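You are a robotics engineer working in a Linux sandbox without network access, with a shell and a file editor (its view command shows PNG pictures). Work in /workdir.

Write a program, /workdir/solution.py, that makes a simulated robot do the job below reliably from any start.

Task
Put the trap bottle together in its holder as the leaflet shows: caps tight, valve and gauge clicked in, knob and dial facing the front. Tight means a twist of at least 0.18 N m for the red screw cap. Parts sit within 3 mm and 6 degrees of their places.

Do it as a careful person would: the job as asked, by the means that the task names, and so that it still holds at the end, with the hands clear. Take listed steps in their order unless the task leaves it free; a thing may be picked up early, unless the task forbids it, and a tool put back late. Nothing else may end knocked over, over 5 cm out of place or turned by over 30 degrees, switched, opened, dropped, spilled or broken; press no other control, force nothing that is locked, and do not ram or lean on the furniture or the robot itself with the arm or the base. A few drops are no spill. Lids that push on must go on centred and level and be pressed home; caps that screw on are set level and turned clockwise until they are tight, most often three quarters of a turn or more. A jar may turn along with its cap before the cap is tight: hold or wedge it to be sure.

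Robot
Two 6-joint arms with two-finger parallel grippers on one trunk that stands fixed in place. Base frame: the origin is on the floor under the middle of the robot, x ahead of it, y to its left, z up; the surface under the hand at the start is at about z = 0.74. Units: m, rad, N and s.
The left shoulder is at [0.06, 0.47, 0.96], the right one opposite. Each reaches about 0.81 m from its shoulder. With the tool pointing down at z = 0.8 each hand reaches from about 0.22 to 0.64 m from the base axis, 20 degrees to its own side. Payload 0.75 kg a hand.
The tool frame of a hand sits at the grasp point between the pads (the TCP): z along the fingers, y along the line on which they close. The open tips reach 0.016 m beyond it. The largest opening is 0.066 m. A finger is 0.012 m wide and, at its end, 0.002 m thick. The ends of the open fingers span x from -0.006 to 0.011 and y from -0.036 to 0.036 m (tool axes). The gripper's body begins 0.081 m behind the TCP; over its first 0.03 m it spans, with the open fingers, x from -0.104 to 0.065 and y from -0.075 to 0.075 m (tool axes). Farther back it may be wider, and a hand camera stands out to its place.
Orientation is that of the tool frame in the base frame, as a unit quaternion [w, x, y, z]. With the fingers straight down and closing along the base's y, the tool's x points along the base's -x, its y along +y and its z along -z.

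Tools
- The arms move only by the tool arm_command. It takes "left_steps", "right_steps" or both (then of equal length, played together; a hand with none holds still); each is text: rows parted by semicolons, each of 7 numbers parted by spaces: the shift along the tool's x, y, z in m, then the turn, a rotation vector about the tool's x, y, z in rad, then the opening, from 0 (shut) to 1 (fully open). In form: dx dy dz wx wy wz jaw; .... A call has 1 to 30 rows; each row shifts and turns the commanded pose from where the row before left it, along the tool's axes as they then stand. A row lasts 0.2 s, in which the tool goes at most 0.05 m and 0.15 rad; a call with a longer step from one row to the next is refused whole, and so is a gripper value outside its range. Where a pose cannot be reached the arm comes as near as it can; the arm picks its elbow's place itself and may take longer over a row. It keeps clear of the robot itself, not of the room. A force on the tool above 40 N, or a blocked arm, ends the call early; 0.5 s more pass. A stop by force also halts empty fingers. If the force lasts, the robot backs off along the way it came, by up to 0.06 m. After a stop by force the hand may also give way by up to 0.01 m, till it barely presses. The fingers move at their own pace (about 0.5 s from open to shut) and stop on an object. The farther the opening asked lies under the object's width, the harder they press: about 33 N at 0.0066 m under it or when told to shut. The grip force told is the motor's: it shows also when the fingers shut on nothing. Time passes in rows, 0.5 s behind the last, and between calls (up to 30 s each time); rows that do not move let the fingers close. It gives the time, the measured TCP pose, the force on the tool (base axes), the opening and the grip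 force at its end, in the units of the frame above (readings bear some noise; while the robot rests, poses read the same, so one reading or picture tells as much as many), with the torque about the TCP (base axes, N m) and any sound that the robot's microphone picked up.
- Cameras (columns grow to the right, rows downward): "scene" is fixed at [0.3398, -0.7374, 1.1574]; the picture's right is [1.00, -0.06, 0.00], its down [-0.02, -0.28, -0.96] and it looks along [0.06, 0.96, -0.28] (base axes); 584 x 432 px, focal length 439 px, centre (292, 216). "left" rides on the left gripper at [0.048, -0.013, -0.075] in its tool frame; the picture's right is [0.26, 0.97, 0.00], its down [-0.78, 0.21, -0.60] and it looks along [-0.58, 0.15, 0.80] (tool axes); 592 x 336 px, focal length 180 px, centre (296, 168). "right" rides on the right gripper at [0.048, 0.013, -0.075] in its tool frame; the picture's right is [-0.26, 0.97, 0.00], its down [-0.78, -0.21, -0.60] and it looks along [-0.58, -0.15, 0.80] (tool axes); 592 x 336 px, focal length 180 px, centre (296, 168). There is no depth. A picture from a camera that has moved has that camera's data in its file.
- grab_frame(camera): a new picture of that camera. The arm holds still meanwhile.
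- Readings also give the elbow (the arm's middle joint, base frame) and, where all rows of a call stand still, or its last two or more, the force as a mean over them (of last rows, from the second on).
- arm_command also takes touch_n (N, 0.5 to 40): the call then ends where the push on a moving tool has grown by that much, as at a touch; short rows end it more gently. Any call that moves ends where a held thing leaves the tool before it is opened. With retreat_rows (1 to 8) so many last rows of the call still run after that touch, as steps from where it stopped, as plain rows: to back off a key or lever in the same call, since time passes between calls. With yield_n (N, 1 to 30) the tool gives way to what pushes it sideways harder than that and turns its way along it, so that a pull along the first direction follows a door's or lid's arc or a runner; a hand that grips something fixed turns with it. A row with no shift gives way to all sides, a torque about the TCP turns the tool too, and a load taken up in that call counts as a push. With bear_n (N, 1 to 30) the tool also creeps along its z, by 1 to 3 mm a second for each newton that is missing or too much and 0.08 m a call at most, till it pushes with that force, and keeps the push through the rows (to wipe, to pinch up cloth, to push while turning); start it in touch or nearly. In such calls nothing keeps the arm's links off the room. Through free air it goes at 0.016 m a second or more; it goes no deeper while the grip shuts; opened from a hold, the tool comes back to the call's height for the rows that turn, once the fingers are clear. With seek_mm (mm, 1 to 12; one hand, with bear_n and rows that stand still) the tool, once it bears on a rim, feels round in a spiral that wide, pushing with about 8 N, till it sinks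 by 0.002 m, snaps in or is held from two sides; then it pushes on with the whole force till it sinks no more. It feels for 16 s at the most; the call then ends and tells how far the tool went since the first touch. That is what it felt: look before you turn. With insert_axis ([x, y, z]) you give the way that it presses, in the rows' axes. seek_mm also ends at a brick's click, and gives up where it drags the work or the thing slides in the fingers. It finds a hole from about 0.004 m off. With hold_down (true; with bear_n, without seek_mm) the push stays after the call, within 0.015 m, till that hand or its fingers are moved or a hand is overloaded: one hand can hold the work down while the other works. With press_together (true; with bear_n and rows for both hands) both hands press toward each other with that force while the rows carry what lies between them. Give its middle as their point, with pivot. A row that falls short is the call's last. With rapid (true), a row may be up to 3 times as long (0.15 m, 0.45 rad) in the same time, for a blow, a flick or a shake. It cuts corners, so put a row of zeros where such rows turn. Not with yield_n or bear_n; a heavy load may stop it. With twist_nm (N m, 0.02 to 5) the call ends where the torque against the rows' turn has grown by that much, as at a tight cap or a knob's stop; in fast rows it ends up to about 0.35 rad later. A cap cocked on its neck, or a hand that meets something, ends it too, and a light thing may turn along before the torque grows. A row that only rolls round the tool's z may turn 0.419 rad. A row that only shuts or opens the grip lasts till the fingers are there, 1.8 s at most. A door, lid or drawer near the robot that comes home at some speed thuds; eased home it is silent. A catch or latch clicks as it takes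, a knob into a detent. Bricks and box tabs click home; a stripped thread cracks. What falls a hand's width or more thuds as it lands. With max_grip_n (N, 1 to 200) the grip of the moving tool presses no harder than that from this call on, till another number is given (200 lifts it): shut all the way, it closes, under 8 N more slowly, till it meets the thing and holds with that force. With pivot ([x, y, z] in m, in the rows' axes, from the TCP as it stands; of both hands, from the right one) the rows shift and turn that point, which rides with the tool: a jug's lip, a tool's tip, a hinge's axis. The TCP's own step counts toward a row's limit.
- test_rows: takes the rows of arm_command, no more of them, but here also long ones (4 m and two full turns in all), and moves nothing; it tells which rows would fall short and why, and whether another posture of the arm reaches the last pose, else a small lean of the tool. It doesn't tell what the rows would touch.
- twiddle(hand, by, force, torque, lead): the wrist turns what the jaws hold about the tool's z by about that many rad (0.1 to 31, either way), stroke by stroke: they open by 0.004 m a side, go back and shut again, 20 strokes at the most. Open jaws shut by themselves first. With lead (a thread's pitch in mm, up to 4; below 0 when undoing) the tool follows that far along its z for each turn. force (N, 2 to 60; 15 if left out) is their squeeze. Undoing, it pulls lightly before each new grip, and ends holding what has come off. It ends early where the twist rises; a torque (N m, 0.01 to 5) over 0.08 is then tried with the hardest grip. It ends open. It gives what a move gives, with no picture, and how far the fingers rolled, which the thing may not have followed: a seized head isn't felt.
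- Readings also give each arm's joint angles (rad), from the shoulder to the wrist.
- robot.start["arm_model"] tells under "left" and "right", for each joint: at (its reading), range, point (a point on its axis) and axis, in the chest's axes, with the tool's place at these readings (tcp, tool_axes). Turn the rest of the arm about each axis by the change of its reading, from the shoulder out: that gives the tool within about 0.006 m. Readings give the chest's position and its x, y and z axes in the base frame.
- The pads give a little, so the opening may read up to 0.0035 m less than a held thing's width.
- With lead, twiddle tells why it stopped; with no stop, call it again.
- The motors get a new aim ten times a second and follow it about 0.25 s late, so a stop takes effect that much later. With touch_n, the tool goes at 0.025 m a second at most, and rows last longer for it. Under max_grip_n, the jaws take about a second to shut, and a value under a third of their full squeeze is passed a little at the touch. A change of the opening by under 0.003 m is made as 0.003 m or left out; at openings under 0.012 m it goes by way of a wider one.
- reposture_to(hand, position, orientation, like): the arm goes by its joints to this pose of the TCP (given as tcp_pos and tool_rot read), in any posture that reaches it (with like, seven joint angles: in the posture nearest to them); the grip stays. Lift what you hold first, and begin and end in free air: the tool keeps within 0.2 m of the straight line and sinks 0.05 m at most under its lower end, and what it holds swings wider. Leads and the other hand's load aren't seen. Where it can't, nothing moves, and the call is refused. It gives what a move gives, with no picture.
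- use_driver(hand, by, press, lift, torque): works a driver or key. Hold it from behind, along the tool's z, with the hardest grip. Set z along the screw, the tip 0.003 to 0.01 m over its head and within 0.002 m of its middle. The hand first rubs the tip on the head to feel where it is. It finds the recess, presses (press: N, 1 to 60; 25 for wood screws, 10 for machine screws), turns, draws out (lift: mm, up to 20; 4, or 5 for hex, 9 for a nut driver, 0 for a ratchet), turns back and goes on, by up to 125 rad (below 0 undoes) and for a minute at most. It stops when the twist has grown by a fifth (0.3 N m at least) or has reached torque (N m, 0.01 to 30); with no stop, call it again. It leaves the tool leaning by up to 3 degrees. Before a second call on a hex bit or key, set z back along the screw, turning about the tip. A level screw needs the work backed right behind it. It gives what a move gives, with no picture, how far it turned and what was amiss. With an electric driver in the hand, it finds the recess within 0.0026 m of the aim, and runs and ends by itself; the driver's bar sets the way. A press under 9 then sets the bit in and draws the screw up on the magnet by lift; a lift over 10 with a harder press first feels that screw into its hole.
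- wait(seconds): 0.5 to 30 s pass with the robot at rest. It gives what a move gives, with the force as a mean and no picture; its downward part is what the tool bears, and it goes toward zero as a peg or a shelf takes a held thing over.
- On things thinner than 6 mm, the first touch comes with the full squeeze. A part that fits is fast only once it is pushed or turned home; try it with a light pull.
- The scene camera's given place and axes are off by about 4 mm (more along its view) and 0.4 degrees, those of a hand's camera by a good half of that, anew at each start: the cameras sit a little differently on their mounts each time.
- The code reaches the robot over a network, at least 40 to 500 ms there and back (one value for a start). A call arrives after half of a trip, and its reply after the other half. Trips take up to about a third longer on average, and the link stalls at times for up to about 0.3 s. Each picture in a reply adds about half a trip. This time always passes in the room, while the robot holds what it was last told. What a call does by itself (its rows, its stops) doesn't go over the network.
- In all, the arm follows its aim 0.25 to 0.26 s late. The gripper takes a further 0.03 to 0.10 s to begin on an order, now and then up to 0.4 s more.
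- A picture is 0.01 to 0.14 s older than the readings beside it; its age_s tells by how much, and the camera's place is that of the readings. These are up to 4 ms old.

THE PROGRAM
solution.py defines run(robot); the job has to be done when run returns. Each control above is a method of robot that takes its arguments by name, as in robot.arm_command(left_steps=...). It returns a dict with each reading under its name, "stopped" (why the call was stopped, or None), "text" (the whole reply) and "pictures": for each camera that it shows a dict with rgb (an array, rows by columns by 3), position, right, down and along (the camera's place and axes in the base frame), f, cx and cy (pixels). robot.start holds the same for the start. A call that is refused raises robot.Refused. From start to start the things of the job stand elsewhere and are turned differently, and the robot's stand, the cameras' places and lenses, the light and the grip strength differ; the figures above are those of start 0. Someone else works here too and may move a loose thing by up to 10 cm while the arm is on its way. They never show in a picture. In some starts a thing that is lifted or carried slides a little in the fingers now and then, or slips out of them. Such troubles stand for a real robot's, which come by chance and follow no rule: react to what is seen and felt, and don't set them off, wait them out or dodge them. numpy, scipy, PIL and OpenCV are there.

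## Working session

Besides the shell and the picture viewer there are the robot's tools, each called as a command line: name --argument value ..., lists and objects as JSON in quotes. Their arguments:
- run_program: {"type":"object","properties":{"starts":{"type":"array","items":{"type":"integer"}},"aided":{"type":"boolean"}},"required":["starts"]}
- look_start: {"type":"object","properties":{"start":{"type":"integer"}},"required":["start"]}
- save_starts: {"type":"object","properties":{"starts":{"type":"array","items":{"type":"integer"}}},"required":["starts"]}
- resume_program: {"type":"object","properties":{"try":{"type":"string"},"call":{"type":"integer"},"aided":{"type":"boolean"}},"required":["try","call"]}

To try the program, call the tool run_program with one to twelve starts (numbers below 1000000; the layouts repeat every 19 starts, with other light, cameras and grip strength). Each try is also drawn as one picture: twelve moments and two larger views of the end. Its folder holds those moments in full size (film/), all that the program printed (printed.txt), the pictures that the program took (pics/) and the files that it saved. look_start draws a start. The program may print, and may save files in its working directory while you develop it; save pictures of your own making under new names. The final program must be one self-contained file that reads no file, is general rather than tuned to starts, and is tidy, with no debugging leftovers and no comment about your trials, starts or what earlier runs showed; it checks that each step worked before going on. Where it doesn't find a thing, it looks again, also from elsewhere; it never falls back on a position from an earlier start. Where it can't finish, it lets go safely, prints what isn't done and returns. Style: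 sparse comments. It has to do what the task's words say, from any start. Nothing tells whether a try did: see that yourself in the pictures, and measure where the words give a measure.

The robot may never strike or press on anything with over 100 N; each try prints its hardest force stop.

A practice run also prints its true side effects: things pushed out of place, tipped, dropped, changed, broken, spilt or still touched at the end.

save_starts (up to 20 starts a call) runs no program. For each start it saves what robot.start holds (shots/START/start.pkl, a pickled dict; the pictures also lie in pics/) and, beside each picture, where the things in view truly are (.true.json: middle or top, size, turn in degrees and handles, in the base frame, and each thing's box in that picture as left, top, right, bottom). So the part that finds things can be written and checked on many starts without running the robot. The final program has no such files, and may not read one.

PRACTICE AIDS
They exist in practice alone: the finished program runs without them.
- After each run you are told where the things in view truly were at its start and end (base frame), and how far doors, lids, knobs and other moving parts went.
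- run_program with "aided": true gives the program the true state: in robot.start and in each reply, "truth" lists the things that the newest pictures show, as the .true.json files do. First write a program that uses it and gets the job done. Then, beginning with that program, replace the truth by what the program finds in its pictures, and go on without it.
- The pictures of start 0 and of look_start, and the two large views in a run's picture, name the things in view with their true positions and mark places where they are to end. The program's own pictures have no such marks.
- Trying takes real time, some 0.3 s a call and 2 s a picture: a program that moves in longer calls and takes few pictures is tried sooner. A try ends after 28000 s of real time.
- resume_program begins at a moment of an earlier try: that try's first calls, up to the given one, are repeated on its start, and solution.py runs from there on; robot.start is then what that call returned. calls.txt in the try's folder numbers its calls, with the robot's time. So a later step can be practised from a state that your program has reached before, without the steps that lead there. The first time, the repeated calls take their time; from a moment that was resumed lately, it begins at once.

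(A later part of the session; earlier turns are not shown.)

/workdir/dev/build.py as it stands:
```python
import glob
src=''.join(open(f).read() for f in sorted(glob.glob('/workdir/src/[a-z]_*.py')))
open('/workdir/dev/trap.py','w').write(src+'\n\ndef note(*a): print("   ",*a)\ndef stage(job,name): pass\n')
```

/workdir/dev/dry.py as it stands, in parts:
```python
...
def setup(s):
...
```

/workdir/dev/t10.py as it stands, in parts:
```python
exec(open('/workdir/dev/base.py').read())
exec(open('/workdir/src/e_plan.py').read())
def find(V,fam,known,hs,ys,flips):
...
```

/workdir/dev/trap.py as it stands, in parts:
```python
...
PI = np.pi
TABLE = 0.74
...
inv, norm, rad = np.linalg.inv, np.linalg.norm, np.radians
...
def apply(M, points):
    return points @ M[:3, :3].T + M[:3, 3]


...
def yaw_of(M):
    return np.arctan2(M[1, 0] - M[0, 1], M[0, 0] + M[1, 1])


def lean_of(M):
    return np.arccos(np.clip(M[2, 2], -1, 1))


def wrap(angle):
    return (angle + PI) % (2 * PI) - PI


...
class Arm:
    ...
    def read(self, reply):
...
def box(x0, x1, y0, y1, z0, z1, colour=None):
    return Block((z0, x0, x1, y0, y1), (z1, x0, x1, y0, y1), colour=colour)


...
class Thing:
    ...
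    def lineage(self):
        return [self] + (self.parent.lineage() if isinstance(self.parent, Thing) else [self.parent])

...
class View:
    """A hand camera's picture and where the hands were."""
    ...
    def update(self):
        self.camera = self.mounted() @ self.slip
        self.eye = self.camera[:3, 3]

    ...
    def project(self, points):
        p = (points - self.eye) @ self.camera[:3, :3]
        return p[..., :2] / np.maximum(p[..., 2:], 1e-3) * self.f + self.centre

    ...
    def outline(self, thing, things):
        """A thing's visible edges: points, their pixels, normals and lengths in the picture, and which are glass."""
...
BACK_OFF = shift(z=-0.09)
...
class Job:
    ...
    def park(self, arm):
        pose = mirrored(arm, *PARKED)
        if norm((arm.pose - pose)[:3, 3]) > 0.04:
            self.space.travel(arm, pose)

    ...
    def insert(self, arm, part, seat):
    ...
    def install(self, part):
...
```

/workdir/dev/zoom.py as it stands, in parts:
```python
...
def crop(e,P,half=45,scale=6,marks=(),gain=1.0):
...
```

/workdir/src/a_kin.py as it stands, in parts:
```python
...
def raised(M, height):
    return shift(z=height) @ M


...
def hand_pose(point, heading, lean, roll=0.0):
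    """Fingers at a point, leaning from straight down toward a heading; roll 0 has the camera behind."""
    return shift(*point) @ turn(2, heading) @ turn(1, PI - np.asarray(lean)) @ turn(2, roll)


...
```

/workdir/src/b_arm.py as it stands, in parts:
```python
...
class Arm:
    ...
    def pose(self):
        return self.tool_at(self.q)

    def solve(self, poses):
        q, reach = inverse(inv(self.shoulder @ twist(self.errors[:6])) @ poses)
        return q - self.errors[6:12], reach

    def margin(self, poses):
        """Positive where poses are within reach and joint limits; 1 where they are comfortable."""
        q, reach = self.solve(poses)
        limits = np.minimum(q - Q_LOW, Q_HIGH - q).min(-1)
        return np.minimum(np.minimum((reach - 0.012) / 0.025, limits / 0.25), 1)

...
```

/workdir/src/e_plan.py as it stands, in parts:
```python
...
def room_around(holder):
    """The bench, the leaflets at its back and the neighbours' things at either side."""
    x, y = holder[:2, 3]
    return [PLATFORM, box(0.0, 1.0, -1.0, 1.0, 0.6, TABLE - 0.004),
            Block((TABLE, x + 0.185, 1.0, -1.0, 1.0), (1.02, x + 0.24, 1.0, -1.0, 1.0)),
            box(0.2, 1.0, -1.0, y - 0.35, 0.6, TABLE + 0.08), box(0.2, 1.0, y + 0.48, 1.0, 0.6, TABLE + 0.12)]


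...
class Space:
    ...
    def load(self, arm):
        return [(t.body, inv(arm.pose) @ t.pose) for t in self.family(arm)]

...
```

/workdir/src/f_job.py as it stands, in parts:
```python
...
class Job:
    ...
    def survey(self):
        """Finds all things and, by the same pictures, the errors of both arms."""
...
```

```bash
cd /workdir && (timeout 550 python3 dev/dry.py 1 3 6 7 8 9 10 11 > /tmp/d1.txt & timeout 550 python3 dev/dry.py 12 13 14 15 16 17 18 > /tmp/d2.txt; wait); cat /tmp/d1.txt /tmp/d2.txt | grep -E "layout|FAIL|NO-|bottle|\[|gauge" | sed 's/ *| w(.*//' | cut -c1-200
```

```text
== layout 1
  bottle     1.7s right lean 15 [460. -80. 740.] | right lean 15 [460. -80. 740.] | left lean 33 goal | left lean 33 goal
  gauge      0.6s left lean 60 goal | left lean 60 goal
== layout 3
  bottle     1.8s right lean 15 [ 500. -200.  740.] | right lean 15 [ 500. -200.  740.] | right lean 33 goal | right lean 33 goal
  gauge      0.8s left lean 50 goal | left lean 50 goal
== layout 6
  bottle     2.0s right lean 15 [ 420. -200.  740.] | right lean 15 [ 420. -200.  740.] | right lean 33 goal | right lean 33 goal
  gauge      0.9s left lean 40 goal | left lean 40 goal
== layout 7
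  bottle     1.1s right lean 33 goal | right lean 33 goal
  gauge      0.7s left lean 50 goal | left lean 50 goal
== layout 8
  bottle     1.1s right lean 42 goal | right lean 42 goal
  gauge      0.0s FAILED no way to bring the gauge to its place
== layout 9
  bottle     1.2s right lean 33 goal | right lean 33 goal
  gauge      1.0s right lean 50 goal | right lean 50 goal
== layout 10
  bottle     0.8s right lean 15 goal | right lean 15 goal
  gauge      0.8s right lean 40 goal | right lean 40 goal
== layout 11
  bottle     1.2s right lean 33 goal | right lean 33 goal
  gauge      0.8s left lean 40 goal | left lean 40 goal
== layout 12
  bottle     1.2s right lean 33 goal | right lean 33 goal
  gauge      0.9s right lean 50 goal | right lean 50 goal
== layout 13
  bottle     1.1s right lean 33 goal | right lean 33 goal
  gauge      0.9s left lean 40 goal | left lean 40 goal
== layout 14
  bottle     1.1s right lean 33 goal | right lean 33 goal
  gauge      1.0s left lean 40 goal | left lean 40 goal
== layout 15
  bottle     1.9s right lean 15 [ 500. -160.  740.] | right lean 15 [ 500. -160.  740.] | right lean 33 goal | right lean 33 goal
  gauge      0.0s FAILED no way to bring the gauge to its place
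== layout 16
  bottle     1.1s right lean 33 goal | right lean 33 goal
  gauge      1.0s right lean 50 goal | right lean 50 goal
== layout 17
  bottle     1.8s right lean 15 [ 460. -200.  740.] | right lean 15 [ 460. -200.  740.] | right lean 33 goal | right lean 33 goal
  gauge      0.8s left lean 40 goal | left lean 40 goal
== layout 18
  bottle     1.1s right lean 33 goal | right lean 33 goal
  left cap   1.6s FAILED no way to bring the left cap to its place
  gauge      0.7s left lean 50 goal | left lean 50 goal
```

```bash
cd /workdir && cat > dev/t13.py <<'E'
from dry import *
np.set_printoptions(precision=2)
for s in (8,15):
    job=setup(s)
    for p in job.parts[:-1]: p.parent=p.socket; p.local=p.seat
    g=job.parts[-1]; seat=g.socket.pose@g.seat
    for a in job.arms:
      for h in (-90,90,0,180):
        for roll in (0,PI):
          for lean in (10,20,30,40,45,50,60,70):
            G=hand_pose([0,0,.032],rad(h),rad(lean),roll)
            m=[a.margin(M) for M in (g.pose@G,raised(g.pose@G,.03),g.pose@G@BACK_OFF,seat@G,raised(seat@G,.033),seat@G@BACK_OFF)]
            if min(m)>-.6: print(s,a.hand,h,roll,lean,np.array(m),a.solve(g.pose@G)[0],a.solve(g.pose@G@BACK_OFF)[0])
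job=setup(18); print([c.pose[:2,3] for c in job.loose])
E
cd dev; python3 t13.py
```

```text
8 right -90 0 40 [0.85 0.84 1.   0.35 0.   0.94] [ 0.5   0.34  2.37  1.69  0.51 -2.43] [ 0.33  0.02  2.47  1.22  0.63 -2.05]
8 right -90 0 45 [1.   1.   1.   0.79 0.46 1.  ] [ 0.47  0.37  2.4   1.84  0.61 -2.62] [ 0.26  0.06  2.51  1.4   0.7  -2.29]
8 right -90 0 50 [0.66 1.   1.   1.   0.9  1.  ] [ 0.43  0.41  2.42  1.94  0.72 -2.76] [ 0.19  0.12  2.55  1.53  0.78 -2.5 ]
8 right -90 0 60 [-0.11  0.36  0.38  1.    1.    1.  ] [ 0.37  0.51  2.44  2.04  0.95 -2.95] [ 0.07  0.28  2.58  1.69  0.99 -2.82]
8 right -90 3.141592653589793 40 [0.85 0.84 1.   0.35 0.   0.94] [0.5  0.34 2.37 1.69 0.51 0.71] [0.33 0.02 2.47 1.22 0.63 1.09]
8 right -90 3.141592653589793 45 [1.   1.   1.   0.79 0.46 1.  ] [0.47 0.37 2.4  1.84 0.61 0.52] [0.26 0.06 2.51 1.4  0.7  0.85]
8 right -90 3.141592653589793 50 [1.  1.  1.  1.  0.9 1. ] [0.43 0.41 2.42 1.94 0.72 0.39] [0.19 0.12 2.55 1.53 0.78 0.64]
8 right -90 3.141592653589793 60 [1. 1. 1. 1. 1. 1.] [0.37 0.51 2.44 2.04 0.95 0.19] [0.07 0.28 2.58 1.69 0.99 0.32]
8 right -90 3.141592653589793 70 [1. 1. 1. 1. 1. 1.] [0.32 0.64 2.43 2.08 1.19 0.06] [-0.02  0.49  2.57  1.73  1.21  0.08]
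8 right 180 0 45 [ 1.    1.    1.   -0.06 -0.38  0.33] [ 1.14  0.44  2.22 -1.31  0.79  2.46] [ 1.33  0.23  2.24 -1.03  0.97  2.29]
8 right 180 0 50 [ 1.    1.    1.    0.26 -0.03  0.81] [ 1.17  0.48  2.22 -1.39  0.87  2.57] [ 1.39  0.29  2.25 -1.11  1.03  2.41]
8 right 180 0 60 [0.74 1.   1.   0.81 0.58 1.  ] [ 1.23  0.57  2.22 -1.49  1.04  2.74] [ 1.48  0.42  2.24 -1.21  1.16  2.62]
8 right 180 0 70 [0.25 0.57 0.56 0.96 1.   1.  ] [ 1.28  0.68  2.2  -1.55  1.21  2.86] [ 1.55  0.58  2.21 -1.27  1.31  2.78]
8 right 180 3.141592653589793 45 [ 1.    1.    1.   -0.06 -0.38  0.33] [ 1.14  0.44  2.22 -1.31  0.79 -0.68] [ 1.33  0.23  2.24 -1.03  0.97 -0.85]
8 right 180 3.141592653589793 50 [ 1.    1.    1.    0.26 -0.03  0.81] [ 1.17  0.48  2.22 -1.39  0.87 -0.57] [ 1.39  0.29  2.25 -1.11  1.03 -0.73]
8 right 180 3.141592653589793 60 [1.   1.   1.   0.81 0.58 1.  ] [ 1.23  0.57  2.22 -1.49  1.04 -0.41] [ 1.48  0.42  2.24 -1.21  1.16 -0.52]
8 right 180 3.141592653589793 70 [1.   1.   1.   0.96 1.   1.  ] [ 1.28  0.68  2.2  -1.55  1.21 -0.28] [ 1.55  0.58  2.21 -1.27  1.31 -0.36]
15 left 90 0 60 [-0.55 -0.27  0.9   1.    1.    1.  ] [-1.04  1.29  0.58 -1.11  0.69  1.41] [-0.95  0.92  1.17 -1.36  0.7   1.78]
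15 left 90 0 70 [-0.57 -0.26  0.69  1.    1.    1.  ] [-1.03  1.29  0.69 -1.51  0.69  1.79] [-0.92  0.98  1.24 -1.72  0.79  2.15]
15 left 90 3.141592653589793 60 [-0.55 -0.27  0.9   1.    1.    1.  ] [-1.04  1.29  0.58 -1.11  0.69 -1.73] [-0.95  0.92  1.17 -1.36  0.7  -1.36]
15 left 90 3.141592653589793 70 [-0.57 -0.26  0.69  1.    1.    1.  ] [-1.03  1.29  0.69 -1.51  0.69 -1.35] [-0.92  0.98  1.24 -1.72  0.79 -0.99]
15 right -90 0 40 [0.88 0.86 1.   0.35 0.   0.94] [ 0.51  0.33  2.39  1.7   0.52 -2.46] [ 0.32  0.01  2.49  1.21  0.64 -2.07]
15 right -90 0 45 [1.   1.   1.   0.79 0.46 1.  ] [ 0.47  0.36  2.42  1.84  0.62 -2.64] [ 0.25  0.05  2.53  1.39  0.71 -2.31]
15 right -90 0 50 [0.58 1.   1.   1.   0.9  1.  ] [ 0.43  0.4   2.44  1.94  0.73 -2.77] [ 0.18  0.11  2.57  1.52  0.79 -2.51]
15 right -90 0 60 [-0.17  0.3   0.34  1.    1.    1.  ] [ 0.37  0.51  2.46  2.04  0.96 -2.96] [ 0.06  0.28  2.6   1.66  1.   -2.83]
15 right -90 3.141592653589793 40 [0.88 0.86 1.   0.35 0.   0.94] [0.51 0.33 2.39 1.7  0.52 0.68] [0.32 0.01 2.49 1.21 0.64 1.07]
15 right -90 3.141592653589793 45 [1.   1.   1.   0.79 0.46 1.  ] [0.47 0.36 2.42 1.84 0.62 0.5 ] [0.25 0.05 2.53 1.39 0.71 0.83]
15 right -90 3.141592653589793 50 [1.  1.  1.  1.  0.9 1. ] [0.43 0.4  2.44 1.94 0.73 0.37] [0.18 0.11 2.57 1.52 0.79 0.63]
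15 right -90 3.141592653589793 60 [1. 1. 1. 1. 1. 1.] [0.37 0.51 2.46 2.04 0.96 0.18] [0.06 0.28 2.6  1.66 1.   0.31]
15 right -90 3.141592653589793 70 [1. 1. 1. 1. 1. 1.] [0.32 0.64 2.45 2.06 1.2  0.05] [-0.04  0.49  2.59  1.7   1.21  0.07]
15 right 180 0 45 [ 1.    1.    1.   -0.06 -0.38  0.33] [ 1.16  0.43  2.25 -1.32  0.79  2.48] [ 1.36  0.21  2.27 -1.03  0.97  2.3 ]
15 right 180 0 50 [ 1.    1.    1.    0.26 -0.03  0.81] [ 1.19  0.47  2.25 -1.4   0.87  2.59] [ 1.42  0.27  2.28 -1.11  1.03  2.43]
15 right 180 0 60 [0.64 1.   1.   0.81 0.58 1.  ] [ 1.26  0.56  2.25 -1.5   1.04  2.76] [ 1.51  0.41  2.27 -1.21  1.16  2.64]
15 right 180 0 70 [0.16 0.48 0.49 0.96 1.   1.  ] [ 1.3   0.67  2.22 -1.56  1.21  2.88] [ 1.58  0.57  2.23 -1.27  1.31  2.8 ]
15 right 180 3.141592653589793 45 [ 1.    1.    1.   -0.06 -0.38  0.33] [ 1.16  0.43  2.25 -1.32  0.79 -0.66] [ 1.36  0.21  2.27 -1.03  0.97 -0.84]
15 right 180 3.141592653589793 50 [ 1.    1.    1.    0.26 -0.03  0.81] [ 1.19  0.47  2.25 -1.4   0.87 -0.55] [ 1.42  0.27  2.28 -1.11  1.03 -0.71]
15 right 180 3.141592653589793 60 [1.   1.   1.   0.81 0.58 1.  ] [ 1.26  0.56  2.25 -1.5   1.04 -0.38] [ 1.51  0.41  2.27 -1.21  1.16 -0.5 ]
15 right 180 3.141592653589793 70 [1.   1.   1.   0.96 1.   1.  ] [ 1.3   0.67  2.22 -1.56  1.21 -0.26] [ 1.58  0.57  2.23 -1.27  1.31 -0.34]
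[array([0.51, 0.27]), array([ 0.32, -0.12]), array([0.47, 0.24]), array([ 0.34, -0.01]), array([ 0.53, -0.16])]
```

```bash
cd /workdir && python3 - <<'E'
import pickle,json,glob
for s in (5,2,4):
    T={}
    for e in pickle.load(open(f'runs/022_start{s}/survey.pkl','rb'))['L']:
        for t in e['truth']: T[t['name']+str(t['centre'])]=t
    print(s)
    for t in sorted(T.values(),key=lambda t:t['centre'][1]):
        if s==5 or abs(t['centre'][1]-{2:-.009,4:.19}[s])<.42: print('  ',t['name'],t['centre'],t['size'],t.get('yaw'))
E
```

```text
5
   orange plug [0.451, -0.566, 0.746] [0.013, 0.013, 0.048] 90.0Traceback (most recent call last):
  File "<stdin>", line 8, in <module>
KeyError: 'size'
```

```bash
cd /workdir && python3 - <<'E'
import pickle,json,glob
for s in (5,2,4,0):
    T={}
    for e in pickle.load(open(f'runs/022_start{s}/survey.pkl','rb'))['L']:
        for t in e['truth']: T[t['name']+str(t['centre'])]=t
    print(s)
    for t in sorted(T.values(),key=lambda t:t['centre'][1]):
        if abs(t['centre'][1]-{2:-.009,4:.19,5:.04,0:.09}[s])<(.7 if s==5 else .45): print('  ',t['name'],t['centre'],t.get('size'),t.get('yaw'),t.get('foot_top_z'))
E
```

```text
5
   orange plug [0.451, -0.566, 0.746] [0.013, 0.013, 0.048] 90.0 [0.74, 0.753]
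   orange lead [0.359, -0.542, 0.743] None None None
   orange plug [0.451, -0.519, 0.746] [0.013, 0.013, 0.048] 90.0 [0.74, 0.753]
   orange plug [0.451, -0.471, 0.746] [0.013, 0.013, 0.048] 90.0 [0.74, 0.753]
   orange lead [0.359, -0.447, 0.743] None None None
   orange plug [0.451, -0.424, 0.746] [0.013, 0.013, 0.048] 90.0 [0.74, 0.753]
   orange plug [0.451, -0.376, 0.746] [0.013, 0.013, 0.048] 90.0 [0.74, 0.753]
   orange lead [0.359, -0.352, 0.743] None None None
   orange plug [0.451, -0.329, 0.746] [0.013, 0.013, 0.048] 90.0 [0.74, 0.753]
   three-neck bottle [0.484, -0.227, 0.81] [0.113, 0.14, 0.14] -2.0 [0.74, 0.88]
   vacuum gauge [0.304, -0.091, 0.789] [0.048, 0.022, 0.068] -85.0 [0.755, 0.823]
   fitting block [0.302, -0.061, 0.753] [0.13, 0.05, 0.026] -85.0 [0.74, 0.766]
   vent valve [0.291, -0.027, 0.782] [0.024, 0.04, 0.067] -85.0 [0.749, 0.816]
   leaflet [0.773, 0.022, 0.873] [0.42, 0.193, 0.265] -79.0 [0.74, 1.005]
   short outlet tube [0.582, 0.064, 0.876] [0.023, 0.023, 0.072] -78.0 [0.84, 0.912]
   tube stand [0.577, 0.089, 0.806] [0.11, 0.07, 0.132] -78.0 [0.74, 0.872]
   long dip tube [0.571, 0.114, 0.833] [0.023, 0.023, 0.158] -78.0 [0.754, 0.912]
   red screw cap [0.349, 0.12, 0.749] [0.034, 0.034, 0.019] -97.0 [0.74, 0.759]
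   red screw cap [0.452, 0.202, 0.749] [0.034, 0.034, 0.019] 38.0 [0.74, 0.759]
   cartridge block [0.538, 0.635, 0.749] [0.034, 0.2, 0.018] -90.0 [0.74, 0.758]
   tap block [0.538, 0.7, 0.749] [0.034, 0.2, 0.018] -90.0 [0.74, 0.758]
2
   orange plug [0.501, -0.425, 0.746] [0.013, 0.013, 0.048] 90.0 [0.74, 0.753]
   orange lead [0.409, -0.402, 0.743] None None None
   orange plug [0.501, -0.379, 0.746] [0.013, 0.013, 0.048] 90.0 [0.74, 0.753]
   three-neck bottle [0.599, -0.196, 0.81] [0.113, 0.14, 0.14] 170.0 [0.74, 0.88]
   vacuum gauge [0.348, -0.161, 0.789] [0.048, 0.022, 0.068] -87.0 [0.755, 0.823]
   fitting block [0.347, -0.131, 0.753] [0.13, 0.05, 0.026] -87.0 [0.74, 0.766]
   vent valve [0.337, -0.096, 0.782] [0.024, 0.04, 0.067] -87.0 [0.749, 0.816]
   leaflet [0.833, -0.051, 0.873] [0.42, 0.193, 0.265] -103.0 [0.74, 1.005]
   red screw cap [0.36, 0.005, 0.749] [0.034, 0.034, 0.019] -18.0 [0.74, 0.759]
   short outlet tube [0.521, 0.139, 0.876] [0.023, 0.023, 0.072] -85.0 [0.84, 0.912]
   tube stand [0.518, 0.165, 0.806] [0.11, 0.07, 0.132] -85.0 [0.74, 0.872]
   red screw cap [0.404, 0.186, 0.749] [0.034, 0.034, 0.019] -126.0 [0.74, 0.759]
   long dip tube [0.516, 0.191, 0.833] [0.023, 0.023, 0.158] -85.0 [0.754, 0.912]
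4
   orange plug [0.501, -0.226, 0.746] [0.013, 0.013, 0.048] 90.0 [0.74, 0.753]
   orange lead [0.409, -0.202, 0.743] None None None
   orange plug [0.501, -0.179, 0.746] [0.013, 0.013, 0.048] 90.0 [0.74, 0.753]
   three-neck bottle [0.586, -0.018, 0.81] [0.113, 0.14, 0.14] 53.0 [0.74, 0.88]
   vacuum gauge [0.366, 0.031, 0.789] [0.048, 0.022, 0.068] -106.0 [0.755, 0.823]
   fitting block [0.374, 0.06, 0.753] [0.13, 0.05, 0.026] -106.0 [0.74, 0.766]
   vent valve [0.376, 0.096, 0.782] [0.024, 0.04, 0.067] -106.0 [0.749, 0.816]
   leaflet [0.841, 0.247, 0.873] [0.42, 0.193, 0.265] -94.0 [0.74, 1.005]
   short outlet tube [0.611, 0.275, 0.876] [0.023, 0.023, 0.072] -114.0 [0.84, 0.912]
   tube stand [0.622, 0.299, 0.806] [0.11, 0.07, 0.132] -114.0 [0.74, 0.872]
   long dip tube [0.633, 0.322, 0.833] [0.023, 0.023, 0.158] -114.0 [0.754, 0.912]
   red screw cap [0.467, 0.324, 0.749] [0.034, 0.034, 0.019] -103.0 [0.74, 0.759]
   red screw cap [0.436, 0.422, 0.749] [0.034, 0.034, 0.019] -99.0 [0.74, 0.759]
0
   orange plug [0.451, -0.326, 0.746] [0.013, 0.013, 0.048] 90.0 [0.74, 0.753]
   orange lead [0.359, -0.302, 0.743] None None None
   orange plug [0.451, -0.279, 0.746] [0.013, 0.013, 0.048] 90.0 [0.74, 0.753]
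   three-neck bottle [0.486, -0.144, 0.81] [0.113, 0.14, 0.14] 141.0 [0.74, 0.88]
   vacuum gauge [0.305, -0.091, 0.789] [0.048, 0.022, 0.068] -97.0 [0.755, 0.823]
   fitting block [0.309, -0.061, 0.753] [0.13, 0.05, 0.026] -97.0 [0.74, 0.766]
   vent valve [0.305, -0.025, 0.782] [0.024, 0.04, 0.067] -97.0 [0.749, 0.816]
   leaflet [0.771, -0.013, 0.873] [0.42, 0.193, 0.265] -79.0 [0.74, 1.005]
   short outlet tube [0.577, 0.177, 0.876] [0.023, 0.023, 0.072] -95.0 [0.84, 0.912]
   red screw cap [0.328, 0.199, 0.749] [0.034, 0.034, 0.019] -49.0 [0.74, 0.759]
   tube stand [0.579, 0.203, 0.806] [0.11, 0.07, 0.132] -95.0 [0.74, 0.872]
   red screw cap [0.393, 0.218, 0.749] [0.034, 0.034, 0.019] -49.0 [0.74, 0.759]
   long dip tube [0.581, 0.229, 0.833] [0.023, 0.023, 0.158] -95.0 [0.754, 0.912]
```

```bash
cd /workdir && python3 - <<'E'
def sub(f,a,b):
    s=open(f).read(); assert s.count(a)==1,(f,a,s.count(a)); open(f,'w').write(s.replace(a,b))
sub('src/e_plan.py','''            box(0.2, 1.0, -1.0, y - 0.35, 0.6, TABLE + 0.08), box(0.2, 1.0, y + 0.48, 1.0, 0.6, TABLE + 0.12)]''',
'''            box(0.2, 1.0, -1.0, y - 0.36, 0.6, TABLE + 0.015), box(x + 0.01, 1.0, -1.0, y - 0.34, 0.6, TABLE + 0.08),
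            box(0.2, 1.0, y + 0.48, 1.0, 0.6, TABLE + 0.12)]''')
E
cat > dev/sub.py <<'E'
def sub(f,a,b):
    f='/workdir/src/'+f; s=open(f).read(); assert s.count(a)==1,(f,a,s.count(a)); open(f,'w').write(s.replace(a,b))
E
cat > dev/harness.py <<'E'
import sys,os,pickle,time,io,traceback; sys.path.insert(0,'/workdir/dev')
import numpy as np, cv2, trap
from trap import *
np.set_printoptions(precision=1,suppress=True,linewidth=200)
BODIES={k:v for k,v in vars(trap).items() if isinstance(v,Body)}
class P(pickle.Pickler):
    def persistent_id(s,o):
        if isinstance(o,Proxy) or type(o).__name__ in('Robot','R'): return 'robot'
        if isinstance(o,Body):
            for k,v in BODIES.items():
                if v is o: return k
class U(pickle.Unpickler):
    def persistent_load(s,k): return s.robot if k=='robot' else BODIES[k]
def dumps(o): b=io.BytesIO(); P(b).dump(o); return b.getvalue()
def loads(b,robot=None): u=U(io.BytesIO(b)); u.robot=robot; return u.load()
def load(path,robot=None): return loads(open(path,'rb').read(),robot)
class Proxy:
    def __init__(s,r): s.r=r; s.n=0; s.start=r.start; s.Refused=r.Refused; s.truth=None; s.clock=0; s.t0=time.time()
    def __getattr__(s,k):
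        f=getattr(s.r,k)
        def call(**a):
            s.n+=1; x=f(**a); s.clock=x.get('clock',s.clock)
            if x.get('truth'): s.truth=x['truth']
            extra=[l for l in x.get('text','').split('\n') if l.startswith('heard')]
            if extra or x.get('stopped'): print('      [%d %.0fs]'%(s.n,s.clock),x.get('stopped') or '',*extra)
            return x
        return call
_vi=View.__init__
def vinit(s,arm,picture,arms): _vi(s,arm,picture,arms); s.picture=picture; s.truth=getattr(arm.robot,'truth',None); s.n=getattr(arm.robot,'n',0)
View.__init__=vinit
View.__getstate__=lambda s:{k:v for k,v in s.__dict__.items() if k not in('light','image','grain','masks')}
def revive(v):
    d=dict(v.__dict__); q=v.arm.q; _vi(v,v.arm,v.picture,list(v.hands)); v.arm.q=q; v.__dict__.update(d); return v
NAMES={'stand':'tube stand','block':'fitting','cap':'screw cap','bottle':'three','long':'long dip','short':'short out','valve':'vent valve','gauge':'vacuum gauge'}
def true_of(thing,T):
    key=[v for k,v in NAMES.items() if k in thing.name]
    c=[t for t in T or [] if key and key[0] in t['name']]
    if not c: return None
    if thing.local is None or any(getattr(x,'local',1) is None for x in thing.lineage()[:-1]): return c[0]
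    return min(c,key=lambda t:norm(np.array(t['centre'])-thing.pose[:3,3]))
def middle(thing):
    return apply(thing.pose,thing.body.middle)
def versus(thing,T):
    t=true_of(thing,T)
    if t is None: return '%s: -'%thing.name
    if thing.local is None: return '%s true %s'%(thing.name,t['centre'])
    return '%s: d%s yaw %.0f/%.0f tilt %.1f/%s'%(thing.name,(middle(thing)-t['centre'])*1e3,np.degrees(wrap(yaw_of(thing.pose)+PI/2)),t.get('yaw',0),np.degrees(lean_of(thing.pose)),t.get('tilt'))
def overlay(v,things,scale=1,crop=None,others=None):
    im=cv2.resize(v.picture['rgb'],None,fx=scale,fy=scale,interpolation=cv2.INTER_CUBIC)
    for t in things:
        _,px,n,l,g=v.outline(t,others or things)
        for p,gl in zip(px*scale,g):
            x,y=int(p[0]),int(p[1]); r=max(scale//3,1); im[y:y+r,x:x+r]=(255,0,255) if gl else (0,255,0)
    if crop is not None:
        c=v.project(np.array(crop[0])); h=crop[1]*scale; im=cv2.getRectSubPix(im,(2*h,2*h),(float(np.clip(c[0],0,592))*scale,float(np.clip(c[1],0,336))*scale))
    return im
JOB=[None]; VIEWS=[]; COUNT=[0]
def note(*a):
    r=JOB[0].robot; print('   %d %.0fs'%(r.n,r.clock),*a,flush=True)
def stage(job,name):
    r=job.robot; open('stage_%d.pkl'%r.n,'wb').write(dumps(job)); print('== stage %d after %s, clock %.0f, real %.0f'%(r.n,name,r.clock,time.time()-r.t0),flush=True)
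trap.note=note; trap.stage=stage
_look=Job.look
def look(s,arm):
    v=_look(s,arm); VIEWS.append(v); v.before=dumps(([t.local for t in s.space.things],)); return v
Job.look=look
def logged(name):
    f=getattr(Job,name)
    def g(s,*a,**k):
        VIEWS.clear()
        try: return f(s,*a,**k)
        finally:
            if VIEWS:
                part=[x for x in a if isinstance(x,Thing)]
                open('%s_%d.pkl'%(name,s.robot.n),'wb').write(dumps((s,list(VIEWS),part)))
                T=[t for v in VIEWS for t in v.truth or []]
                if T:
                    things=s.space.things[1:] if not part else part+([part[0].socket] if name=='measure' and part[0].socket is not s.holder else [])
                    print('         truth',' | '.join(versus(t,T) for t in things))
            VIEWS.clear()
    setattr(Job,name,g)
for n in ('survey','confirm','measure','search'):
    if hasattr(Job,n): logged(n)
def start(robot,resume=None):
    r=Proxy(robot)
    if resume: job=load(resume,r); r.n=int(resume.split('_')[-1][:-4])
    else: job=Job(r)
    JOB[0]=job; return job
E
cat > solution.py <<'E'
import sys; sys.path.insert(0,'/workdir/dev')
from harness import *
def run(robot):
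    job=start(robot); job.survey(); stage(job,'survey')
    for p in job.parts: job.install(p)
    for a in job.arms: job.park(a)
E
python3 dev/build.py && python3 dev/dry.py 8 15 | grep gauge
```

```text
  gauge      0.9s right lean 50 goal | right lean 50 goal | w(20,el28,az-104,v0.9,0.6s)
  gauge      1.0s right lean 50 goal | right lean 50 goal | w(20,el28,az-105,v0.9,0.6s)
```

run_program --starts '[0]' --aided true

```text
start 0: the program crashed; ended at 324 s after 199 calls; force stops 0; side effects: wb outlet cap on the floor; picture: runs/023_start0/film.png
truly, at the start (base frame, m): three-neck bottle middle [0.486, -0.144, 0.81], turned 141.0 degrees; long dip tube middle [0.581, 0.229, 0.833], turned -95.0 degrees; short outlet tube middle [0.577, 0.177, 0.876], turned -95.0 degrees; red screw cap middle [0.328, 0.199, 0.749], turned -49.0 degrees; red screw cap middle [0.393, 0.218, 0.749], turned -49.0 degrees; vent valve middle [0.305, -0.025, 0.782], turned -97.0 degrees; vacuum gauge middle [0.305, -0.091, 0.789], turned -97.0 degrees; fitting block middle [0.309, -0.061, 0.753], turned -97.0 degrees; yellow vial middle [0.46, 0.815, 0.774], turned -90.0 degrees; blue vial middle [0.512, 0.815, 0.774], turned -90.0 degrees; orange lead middle [0.359, -0.302, 0.743]; orange plug middle [0.451, -0.279, 0.746], turned 90.0 degrees; tap block middle [0.538, 0.75, 0.749], turned -90.0 degrees; cartridge block middle [0.538, 0.685, 0.749], turned -90.0 degrees; vial block middle [0.538, 0.815, 0.749], turned -90.0 degrees; red vial middle [0.564, 0.815, 0.774], turned -90.0 degrees
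truly, at the end (base frame, m): three-neck bottle middle [0.469, 0.089, 0.816], turned -92.0 degrees; short outlet tube middle [0.481, 0.051, 0.891], turned -87.0 degrees; vacuum gauge middle [0.305, -0.091, 0.789], turned -97.0 degrees; tube stand middle [0.579, 0.203, 0.806], turned -95.0 degrees; fitting block middle [0.309, -0.061, 0.753], turned -97.0 degrees; orange lead middle [0.359, -0.492, 0.743]; orange plug middle [0.451, -0.516, 0.746], turned 90.0 degrees; orange plug middle [0.451, -0.469, 0.746], turned 90.0 degrees; leaflet middle [0.771, -0.013, 0.873], turned -79.0 degrees; orange lead middle [0.359, -0.397, 0.743]; orange plug middle [0.451, -0.421, 0.746], turned 90.0 degrees; orange plug middle [0.451, -0.374, 0.746], turned 90.0 degrees; orange plug middle [0.451, -0.326, 0.746], turned 90.0 degrees; orange lead middle [0.359, -0.302, 0.743]; orange plug middle [0.451, -0.279, 0.746], turned 90.0 degrees
ft cap like 0.71 moved [ 0.  -0.1  0.  -0.   0.   0. ]
         truth left cap: d[-1.8  1.4  0.7] yaw 90/-49 tilt 0.0/0
== stage 157 after left cap, clock 268, real 451
   157 268s decide left cap left lean 30 goal
   165 285s measure left cap agree [[0.64, 293.83], [0.63, 107.72]] change [ 2.3  0.9  0.6  3.5 26.2  9.3] off [ -3.2   0.8  60.2  -6.   23.5 793.5]
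         truth left cap: d[-0.9  1.9  0.5] yaw -43/179 tilt 4.5/3 | bottle: d[-1.1  2.2 10.8] yaw -88/-92 tilt 3.1/0
   171 289s measure left cap agree [[0.65, 269.0], [0.6, 107.76]] change [ 2.1 -0.9  1.9  1.9 -2.7 28.4] off [ -2.2  -0.7  63.2   6.3   2.1 817.7]
         truth left cap: d[-1.2  2.6  0.4] yaw -43/179 tilt 3.1/2 | bottle: d[-0.8  4.   9.7] yaw -90/-92 tilt 3.1/0
   175 291s measure left cap agree [[0.67, 266.09], [0.61, 110.45]] change [-1.1  0.3 -0.2 -0.9 -2.9  4.3] off [ -4.9  -1.5  58.9   3.4   3.1 790.5]
         truth left cap: d[-1.5  2.2  0.8] yaw -45/177 tilt 3.2/2 | bottle: d[-2.2  3.6  9.3] yaw -91/-92 tilt 3.1/0
   179 296s probe left cap settled 0.4 height 24.2 [ 1.1 -0.3  2.2]
   184 301s down left cap height 7.8 [ 0.7 -0.8  1. ]
   189 305s measure left cap agree [[0.02, 257.56], [0.16, 183.43]] change [ 0.6 -2.9 -0.5 30.8 28.6  0. ] off [  1.5  -1.4   7.   22.9  44.8 786.1]
         truth left cap: d[170.4 -86.9 153.5] yaw -44/-43 tilt 5.5/0 | bottle: d[-1.3  2.4 10.1] yaw -89/-92 tilt 3.1/0
== stage 189 after left cap, clock 305, real 526
   193 316s confirm left cap like 0.15 moved [ 1.5  1.6 -7.4 -3.8 -6.  23.9]
         truth left cap: d[171.4 -89.7 146. ] yaw -87/-43 tilt 3.0/0
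   195 318s confirm left cap like 0.13 moved [ -1.8  -4.3   0.9  31.3 -20.4 -34.6]
         truth left cap: d[173.2 -85.1 147.1] yaw -89/-43 tilt 1.0/0
Traceback (most recent call last):
  File "solution.py", line 5, in run
    for p in job.parts: job.install(p)
                        ~~~~~~~~~~~^^^
  File "/workdir/dev/trap.py", line 1320, in install
    self.tighten(part)
    ~~~~~~~~~~~~^^^^^^
  File "/workdir/dev/trap.py", line 1298, in tighten
    self.close(arm, cap, 22)
    ~~~~~~~~~~^^^^^^^^^^^^^^
  File "/workdir/dev/trap.py", line 1193, in close
    raise Failed("the fingers did not close on the %s" % part.name)
trap.Failed: the fingers did not close on the left cap
```

```bash
cd /workdir && cut -c1-260 runs/023_start0/printed.txt | head -100
```

```text
   42 93s find stand [np.float64(0.5)]
   42 93s find block [np.float64(0.53)]
   42 93s find left cap [np.float64(0.75)]
   42 93s find right cap [np.float64(0.71)]
   42 93s find bottle [np.float64(0.23)]
         truth stand: d[-1.9  2.6 -0.2] yaw -95/-95 tilt 0.0/0 | block: d[-1.6  1.  -0. ] yaw -97/-97 tilt 0.0/0 | bottle: d[-0.3  1.7  0. ] yaw 141/141 tilt 0.0/0 | long tube: d[-1.7  2.6  0.2] yaw -95/-95 tilt 0.1/0 | short tube: d[-1.7  2.7  0.3] yaw -95/-9
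== stage 42 after survey, clock 93, real 141
   42 93s decide bottle right lean 42 goal
   45 111s confirm bottle like 0.15 moved [-0.5  0.3 -0.   0.   0.  -7.5]
         truth bottle: d[-0.8  1.5  0. ] yaw 141/141 tilt 0.0/0
   47 113s confirm bottle like 0.19 moved [ 0.3 -0.5  0.   0.   0.  18.2]
         truth bottle: d[-0.4  1.6  0. ] yaw 142/141 tilt 0.0/0
== stage 51 after bottle, clock 118, real 171
   51 118s decide bottle right lean 42 goal
   58 133s measure bottle agree [[0.24, 449.19], [0.18, 585.56]] change [-1.1 -0.2  0.9 -8.4  2.3 -0.7] off [ -0.5   0.8  36.9 -11.3   3.    0. ]
         truth bottle: d[-1.1 -0.7  0.4] yaw -90/-97 tilt 0.7/0
   61 137s probe bottle settled 0.4 height 17.0 [ 0.6  1.  -2.2]
   66 142s down bottle height 14.1 [ 0.9 -3.4 17.5]
   71 146s measure bottle agree [[0.07, 670.94], [0.15, 505.02]] change [  0.4   2.2  -0.9 -10.   18.   40.5] off [ -8.   -2.8  13.1 -34.1  41.7  35.1]
         truth bottle: d[ 4.   1.2 13.1] yaw -88/-94 tilt 3.1/0
== stage 71 after bottle, clock 146, real 227
   71 146s decide long tube left lean 35 goal
   75 158s confirm long tube like 0.52 moved [ 0.2 -0.5 -0.   4.5  3.3 -0.9]
         truth long tube: d[-1.7  2.9  0.1] yaw -95/-95 tilt 0.2/0
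   77 159s confirm long tube like 0.51 moved [ 0.1  0.1  0.   1.6 -1.4 -0.9]
         truth long tube: d[-1.9  2.7  0.2] yaw -95/-95 tilt 0.3/0
== stage 80 after long tube, clock 166, real 257
   80 166s decide long tube left lean 35 goal
   88 177s measure long tube agree [[0.55, 268.79], [0.57, 288.5]] change [ -7.9   0.4   0.  -12.1  -8.3 -26.9] off [-14.3  -3.7 125.8  -9.4  -8.6 -24.3]
         truth long tube: d[-0.9  2.4  0.4] yaw -88/-88 tilt 3.1/3 | bottle: d[-2.3 -0.3 12.3] yaw -86/-94 tilt 3.1/0
   94 182s measure long tube agree [[0.53, 269.07], [0.57, 287.17]] change [ -2.3  -1.    0.6   4.3   8.3 -12.4] off [ -7.1  -4.  124.1   3.6   0.5 -12.9]
         truth long tube: d[0.  1.7 0.7] yaw -87/-87 tilt 3.0/3 | bottle: d[-4.1 -1.6 11.6] yaw -86/-94 tilt 3.1/0
   99 185s measure long tube agree [[0.53, 265.21], [0.55, 294.88]] change [ -1.7  -1.8   1.6  -0.8  -0.4 -17.8] off [ -7.6  -5.5 125.8  -2.3   0.3 -17.7]
         truth long tube: d[-0.6  1.9  0.5] yaw -86/-86 tilt 3.2/3 | bottle: d[-5.2 -3.5 10.7] yaw -85/-94 tilt 3.1/0
   102 188s probe long tube settled 0.4 height 106.4 [ 0.6 -1.1  4.7]
   107 197s down long tube height -1.0 [ 1.  -0.1  1.8]
   108 198s press 6 sunk 14.1 [ -5.    2.8 -15.1] [ 0.7 -0.5  1.4] False
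   109 199s press 11 sunk 34.6 [-10.7   3.6 -35.6] [-0.5  0.   5. ] False
   110 200s press 16 sunk 58.1 [-16.5   1.6 -59.1] [-3.1  0.3 10.5] False
   115 204s measure long tube agree [[0.16, 127.96], [0.25, 92.96]] change [ -0.6   2.   -0.9 -49.4 -27.5   0. ] off [ 18.6   0.8 -59.3 -88.5 -74.8 -19.6]
         truth long tube: d[ 16.1 -17.  -11.1] yaw -86/-71 tilt 7.1/27 | bottle: d[-3.8 -2.3 12. ] yaw -85/-93 tilt 3.1/0
== stage 115 after long tube, clock 204, real 338
   115 204s decide short tube left lean 35 goal
   119 214s confirm short tube like 0.59 moved [-0.2  0.2  0.   0.1 -2.7  0.5]
         truth short tube: d[-1.9  2.7  0.3] yaw -95/-95 tilt 0.1/0
   121 216s confirm short tube like 0.66 moved [-0.2  0.3 -0.1  1.2 -0.2  0.2]
         truth short tube: d[-1.8  2.3  0.2] yaw -95/-95 tilt 0.0/0
== stage 126 after short tube, clock 222, real 367
   126 222s decide short tube left lean 35 goal
   131 232s measure short tube agree [[0.59, 205.54], [0.5, 123.46]] change [ 1.8 -1.7 -0.3 26.  14.4 26.7] off [-0.6 -2.6 39.4 29.7 14.8 30.5]
         truth short tube: d[-1.   2.2  0.6] yaw -85/-85 tilt 3.4/3 | bottle: d[-1.5 -2.9 11.9] yaw -87/-93 tilt 3.1/0
   135 237s probe short tube settled 0.4 height 20.6 [-0.9  0.8  2.4]
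   138 240s down short tube height 2.9 [ 0.9 -1.2  1.6]
   139 241s press 6 sunk 8.4 [-0.6  3.7 -5.5] [-0.3  1.5  4.8] False
   140 243s press 11 sunk 9.8 [-0.1  2.3 -6.9] [-0.4  2.1 15.3] False
   141 244s press 16 sunk 13.0 [ -0.4   2.7 -10.1] [ 0.   1.8 17.9] False
   146 248s measure short tube agree [[0.62, 165.84], [0.47, 71.26]] change [ -0.3   0.6   1.2 -41.6 -31.8   0. ] off [  0.3  -2.5  -9.  -51.1 -32.6  -1.6]
         truth short tube: d[-0.7  0.9  0.4] yaw -87/-86 tilt 4.9/6 | bottle: d[-1.1 -0.3 11.1] yaw -87/-92 tilt 3.1/0
== stage 146 after short tube, clock 248, real 424
   146 248s decide left cap left lean 30 goal
   150 260s confirm left cap like 0.71 moved [ 0.  -0.6 -0.  -0.   0.   0. ]
         truth left cap: d[-1.8  1.5  0.7] yaw 90/-49 tilt 0.0/0
   152 261s confirm left cap like 0.71 moved [ 0.  -0.1  0.  -0.   0.   0. ]
         truth left cap: d[-1.8  1.4  0.7] yaw 90/-49 tilt 0.0/0
== stage 157 after left cap, clock 268, real 451
   157 268s decide left cap left lean 30 goal
   165 285s measure left cap agree [[0.64, 293.83], [0.63, 107.72]] change [ 2.3  0.9  0.6  3.5 26.2  9.3] off [ -3.2   0.8  60.2  -6.   23.5 793.5]
         truth left cap: d[-0.9  1.9  0.5] yaw -43/179 tilt 4.5/3 | bottle: d[-1.1  2.2 10.8] yaw -88/-92 tilt 3.1/0
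   171 289s measure left cap agree [[0.65, 269.0], [0.6, 107.76]] change [ 2.1 -0.9  1.9  1.9 -2.7 28.4] off [ -2.2  -0.7  63.2   6.3   2.1 817.7]
         truth left cap: d[-1.2  2.6  0.4] yaw -43/179 tilt 3.1/2 | bottle: d[-0.8  4.   9.7] yaw -90/-92 tilt 3.1/0
   175 291s measure left cap agree [[0.67, 266.09], [0.61, 110.45]] change [-1.1  0.3 -0.2 -0.9 -2.9  4.3] off [ -4.9  -1.5  58.9   3.4   3.1 790.5]
         truth left cap: d[-1.5  2.2  0.8] yaw -45/177 tilt 3.2/2 | bottle: d[-2.2  3.6  9.3] yaw -91/-92 tilt 3.1/0
   179 296s probe left cap settled 0.4 height 24.2 [ 1.1 -0.3  2.2]
   184 301s down left cap height 7.8 [ 0.7 -0.8  1. ]
   189 305s measure left cap agree [[0.02, 257.56], [0.16, 183.43]] change [ 0.6 -2.9 -0.5 30.8 28.6  0. ] off [  1.5  -1.4   7.   22.9  44.8 786.1]
         truth left cap: d[170.4 -86.9 153.5] yaw -44/-43 tilt 5.5/0 | bottle: d[-1.3  2.4 10.1] yaw -89/-92 tilt 3.1/0
== stage 189 after left cap, clock 305, real 526
   193 316s confirm left cap like 0.15 moved [ 1.5  1.6 -7.4 -3.8 -6.  23.9]
         truth left cap: d[171.4 -89.7 146. ] yaw -87/-43 tilt 3.0/0
   195 318s confirm left cap like 0.13 moved [ -1.8  -4.3   0.9  31.3 -20.4 -34.6]
         truth left cap: d[173.2 -85.1 147.1] yaw -89/-43 tilt 1.0/0
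Traceback (most recent call last):
  File "solution.py", line 5, in run
    for p in job.parts: job.install(p)
                        ~~~~~~~~~~~^^^
  File "/workdir/dev/trap.py", line 1320, in install
    self.tighten(part)
    ~~~~~~~~~~~~^^^^^^
  File "/workdir/dev/trap.py", line 1298, in tighten
    self.close(arm, cap, 22)
    ~~~~~~~~~~^^^^^^^^^^^^^^
  File "/workdir/dev/trap.py", line 1193, in close
    raise Failed("the fingers did not close on the %s" % part.name)
trap.Failed: the fingers did not close on the left cap
```

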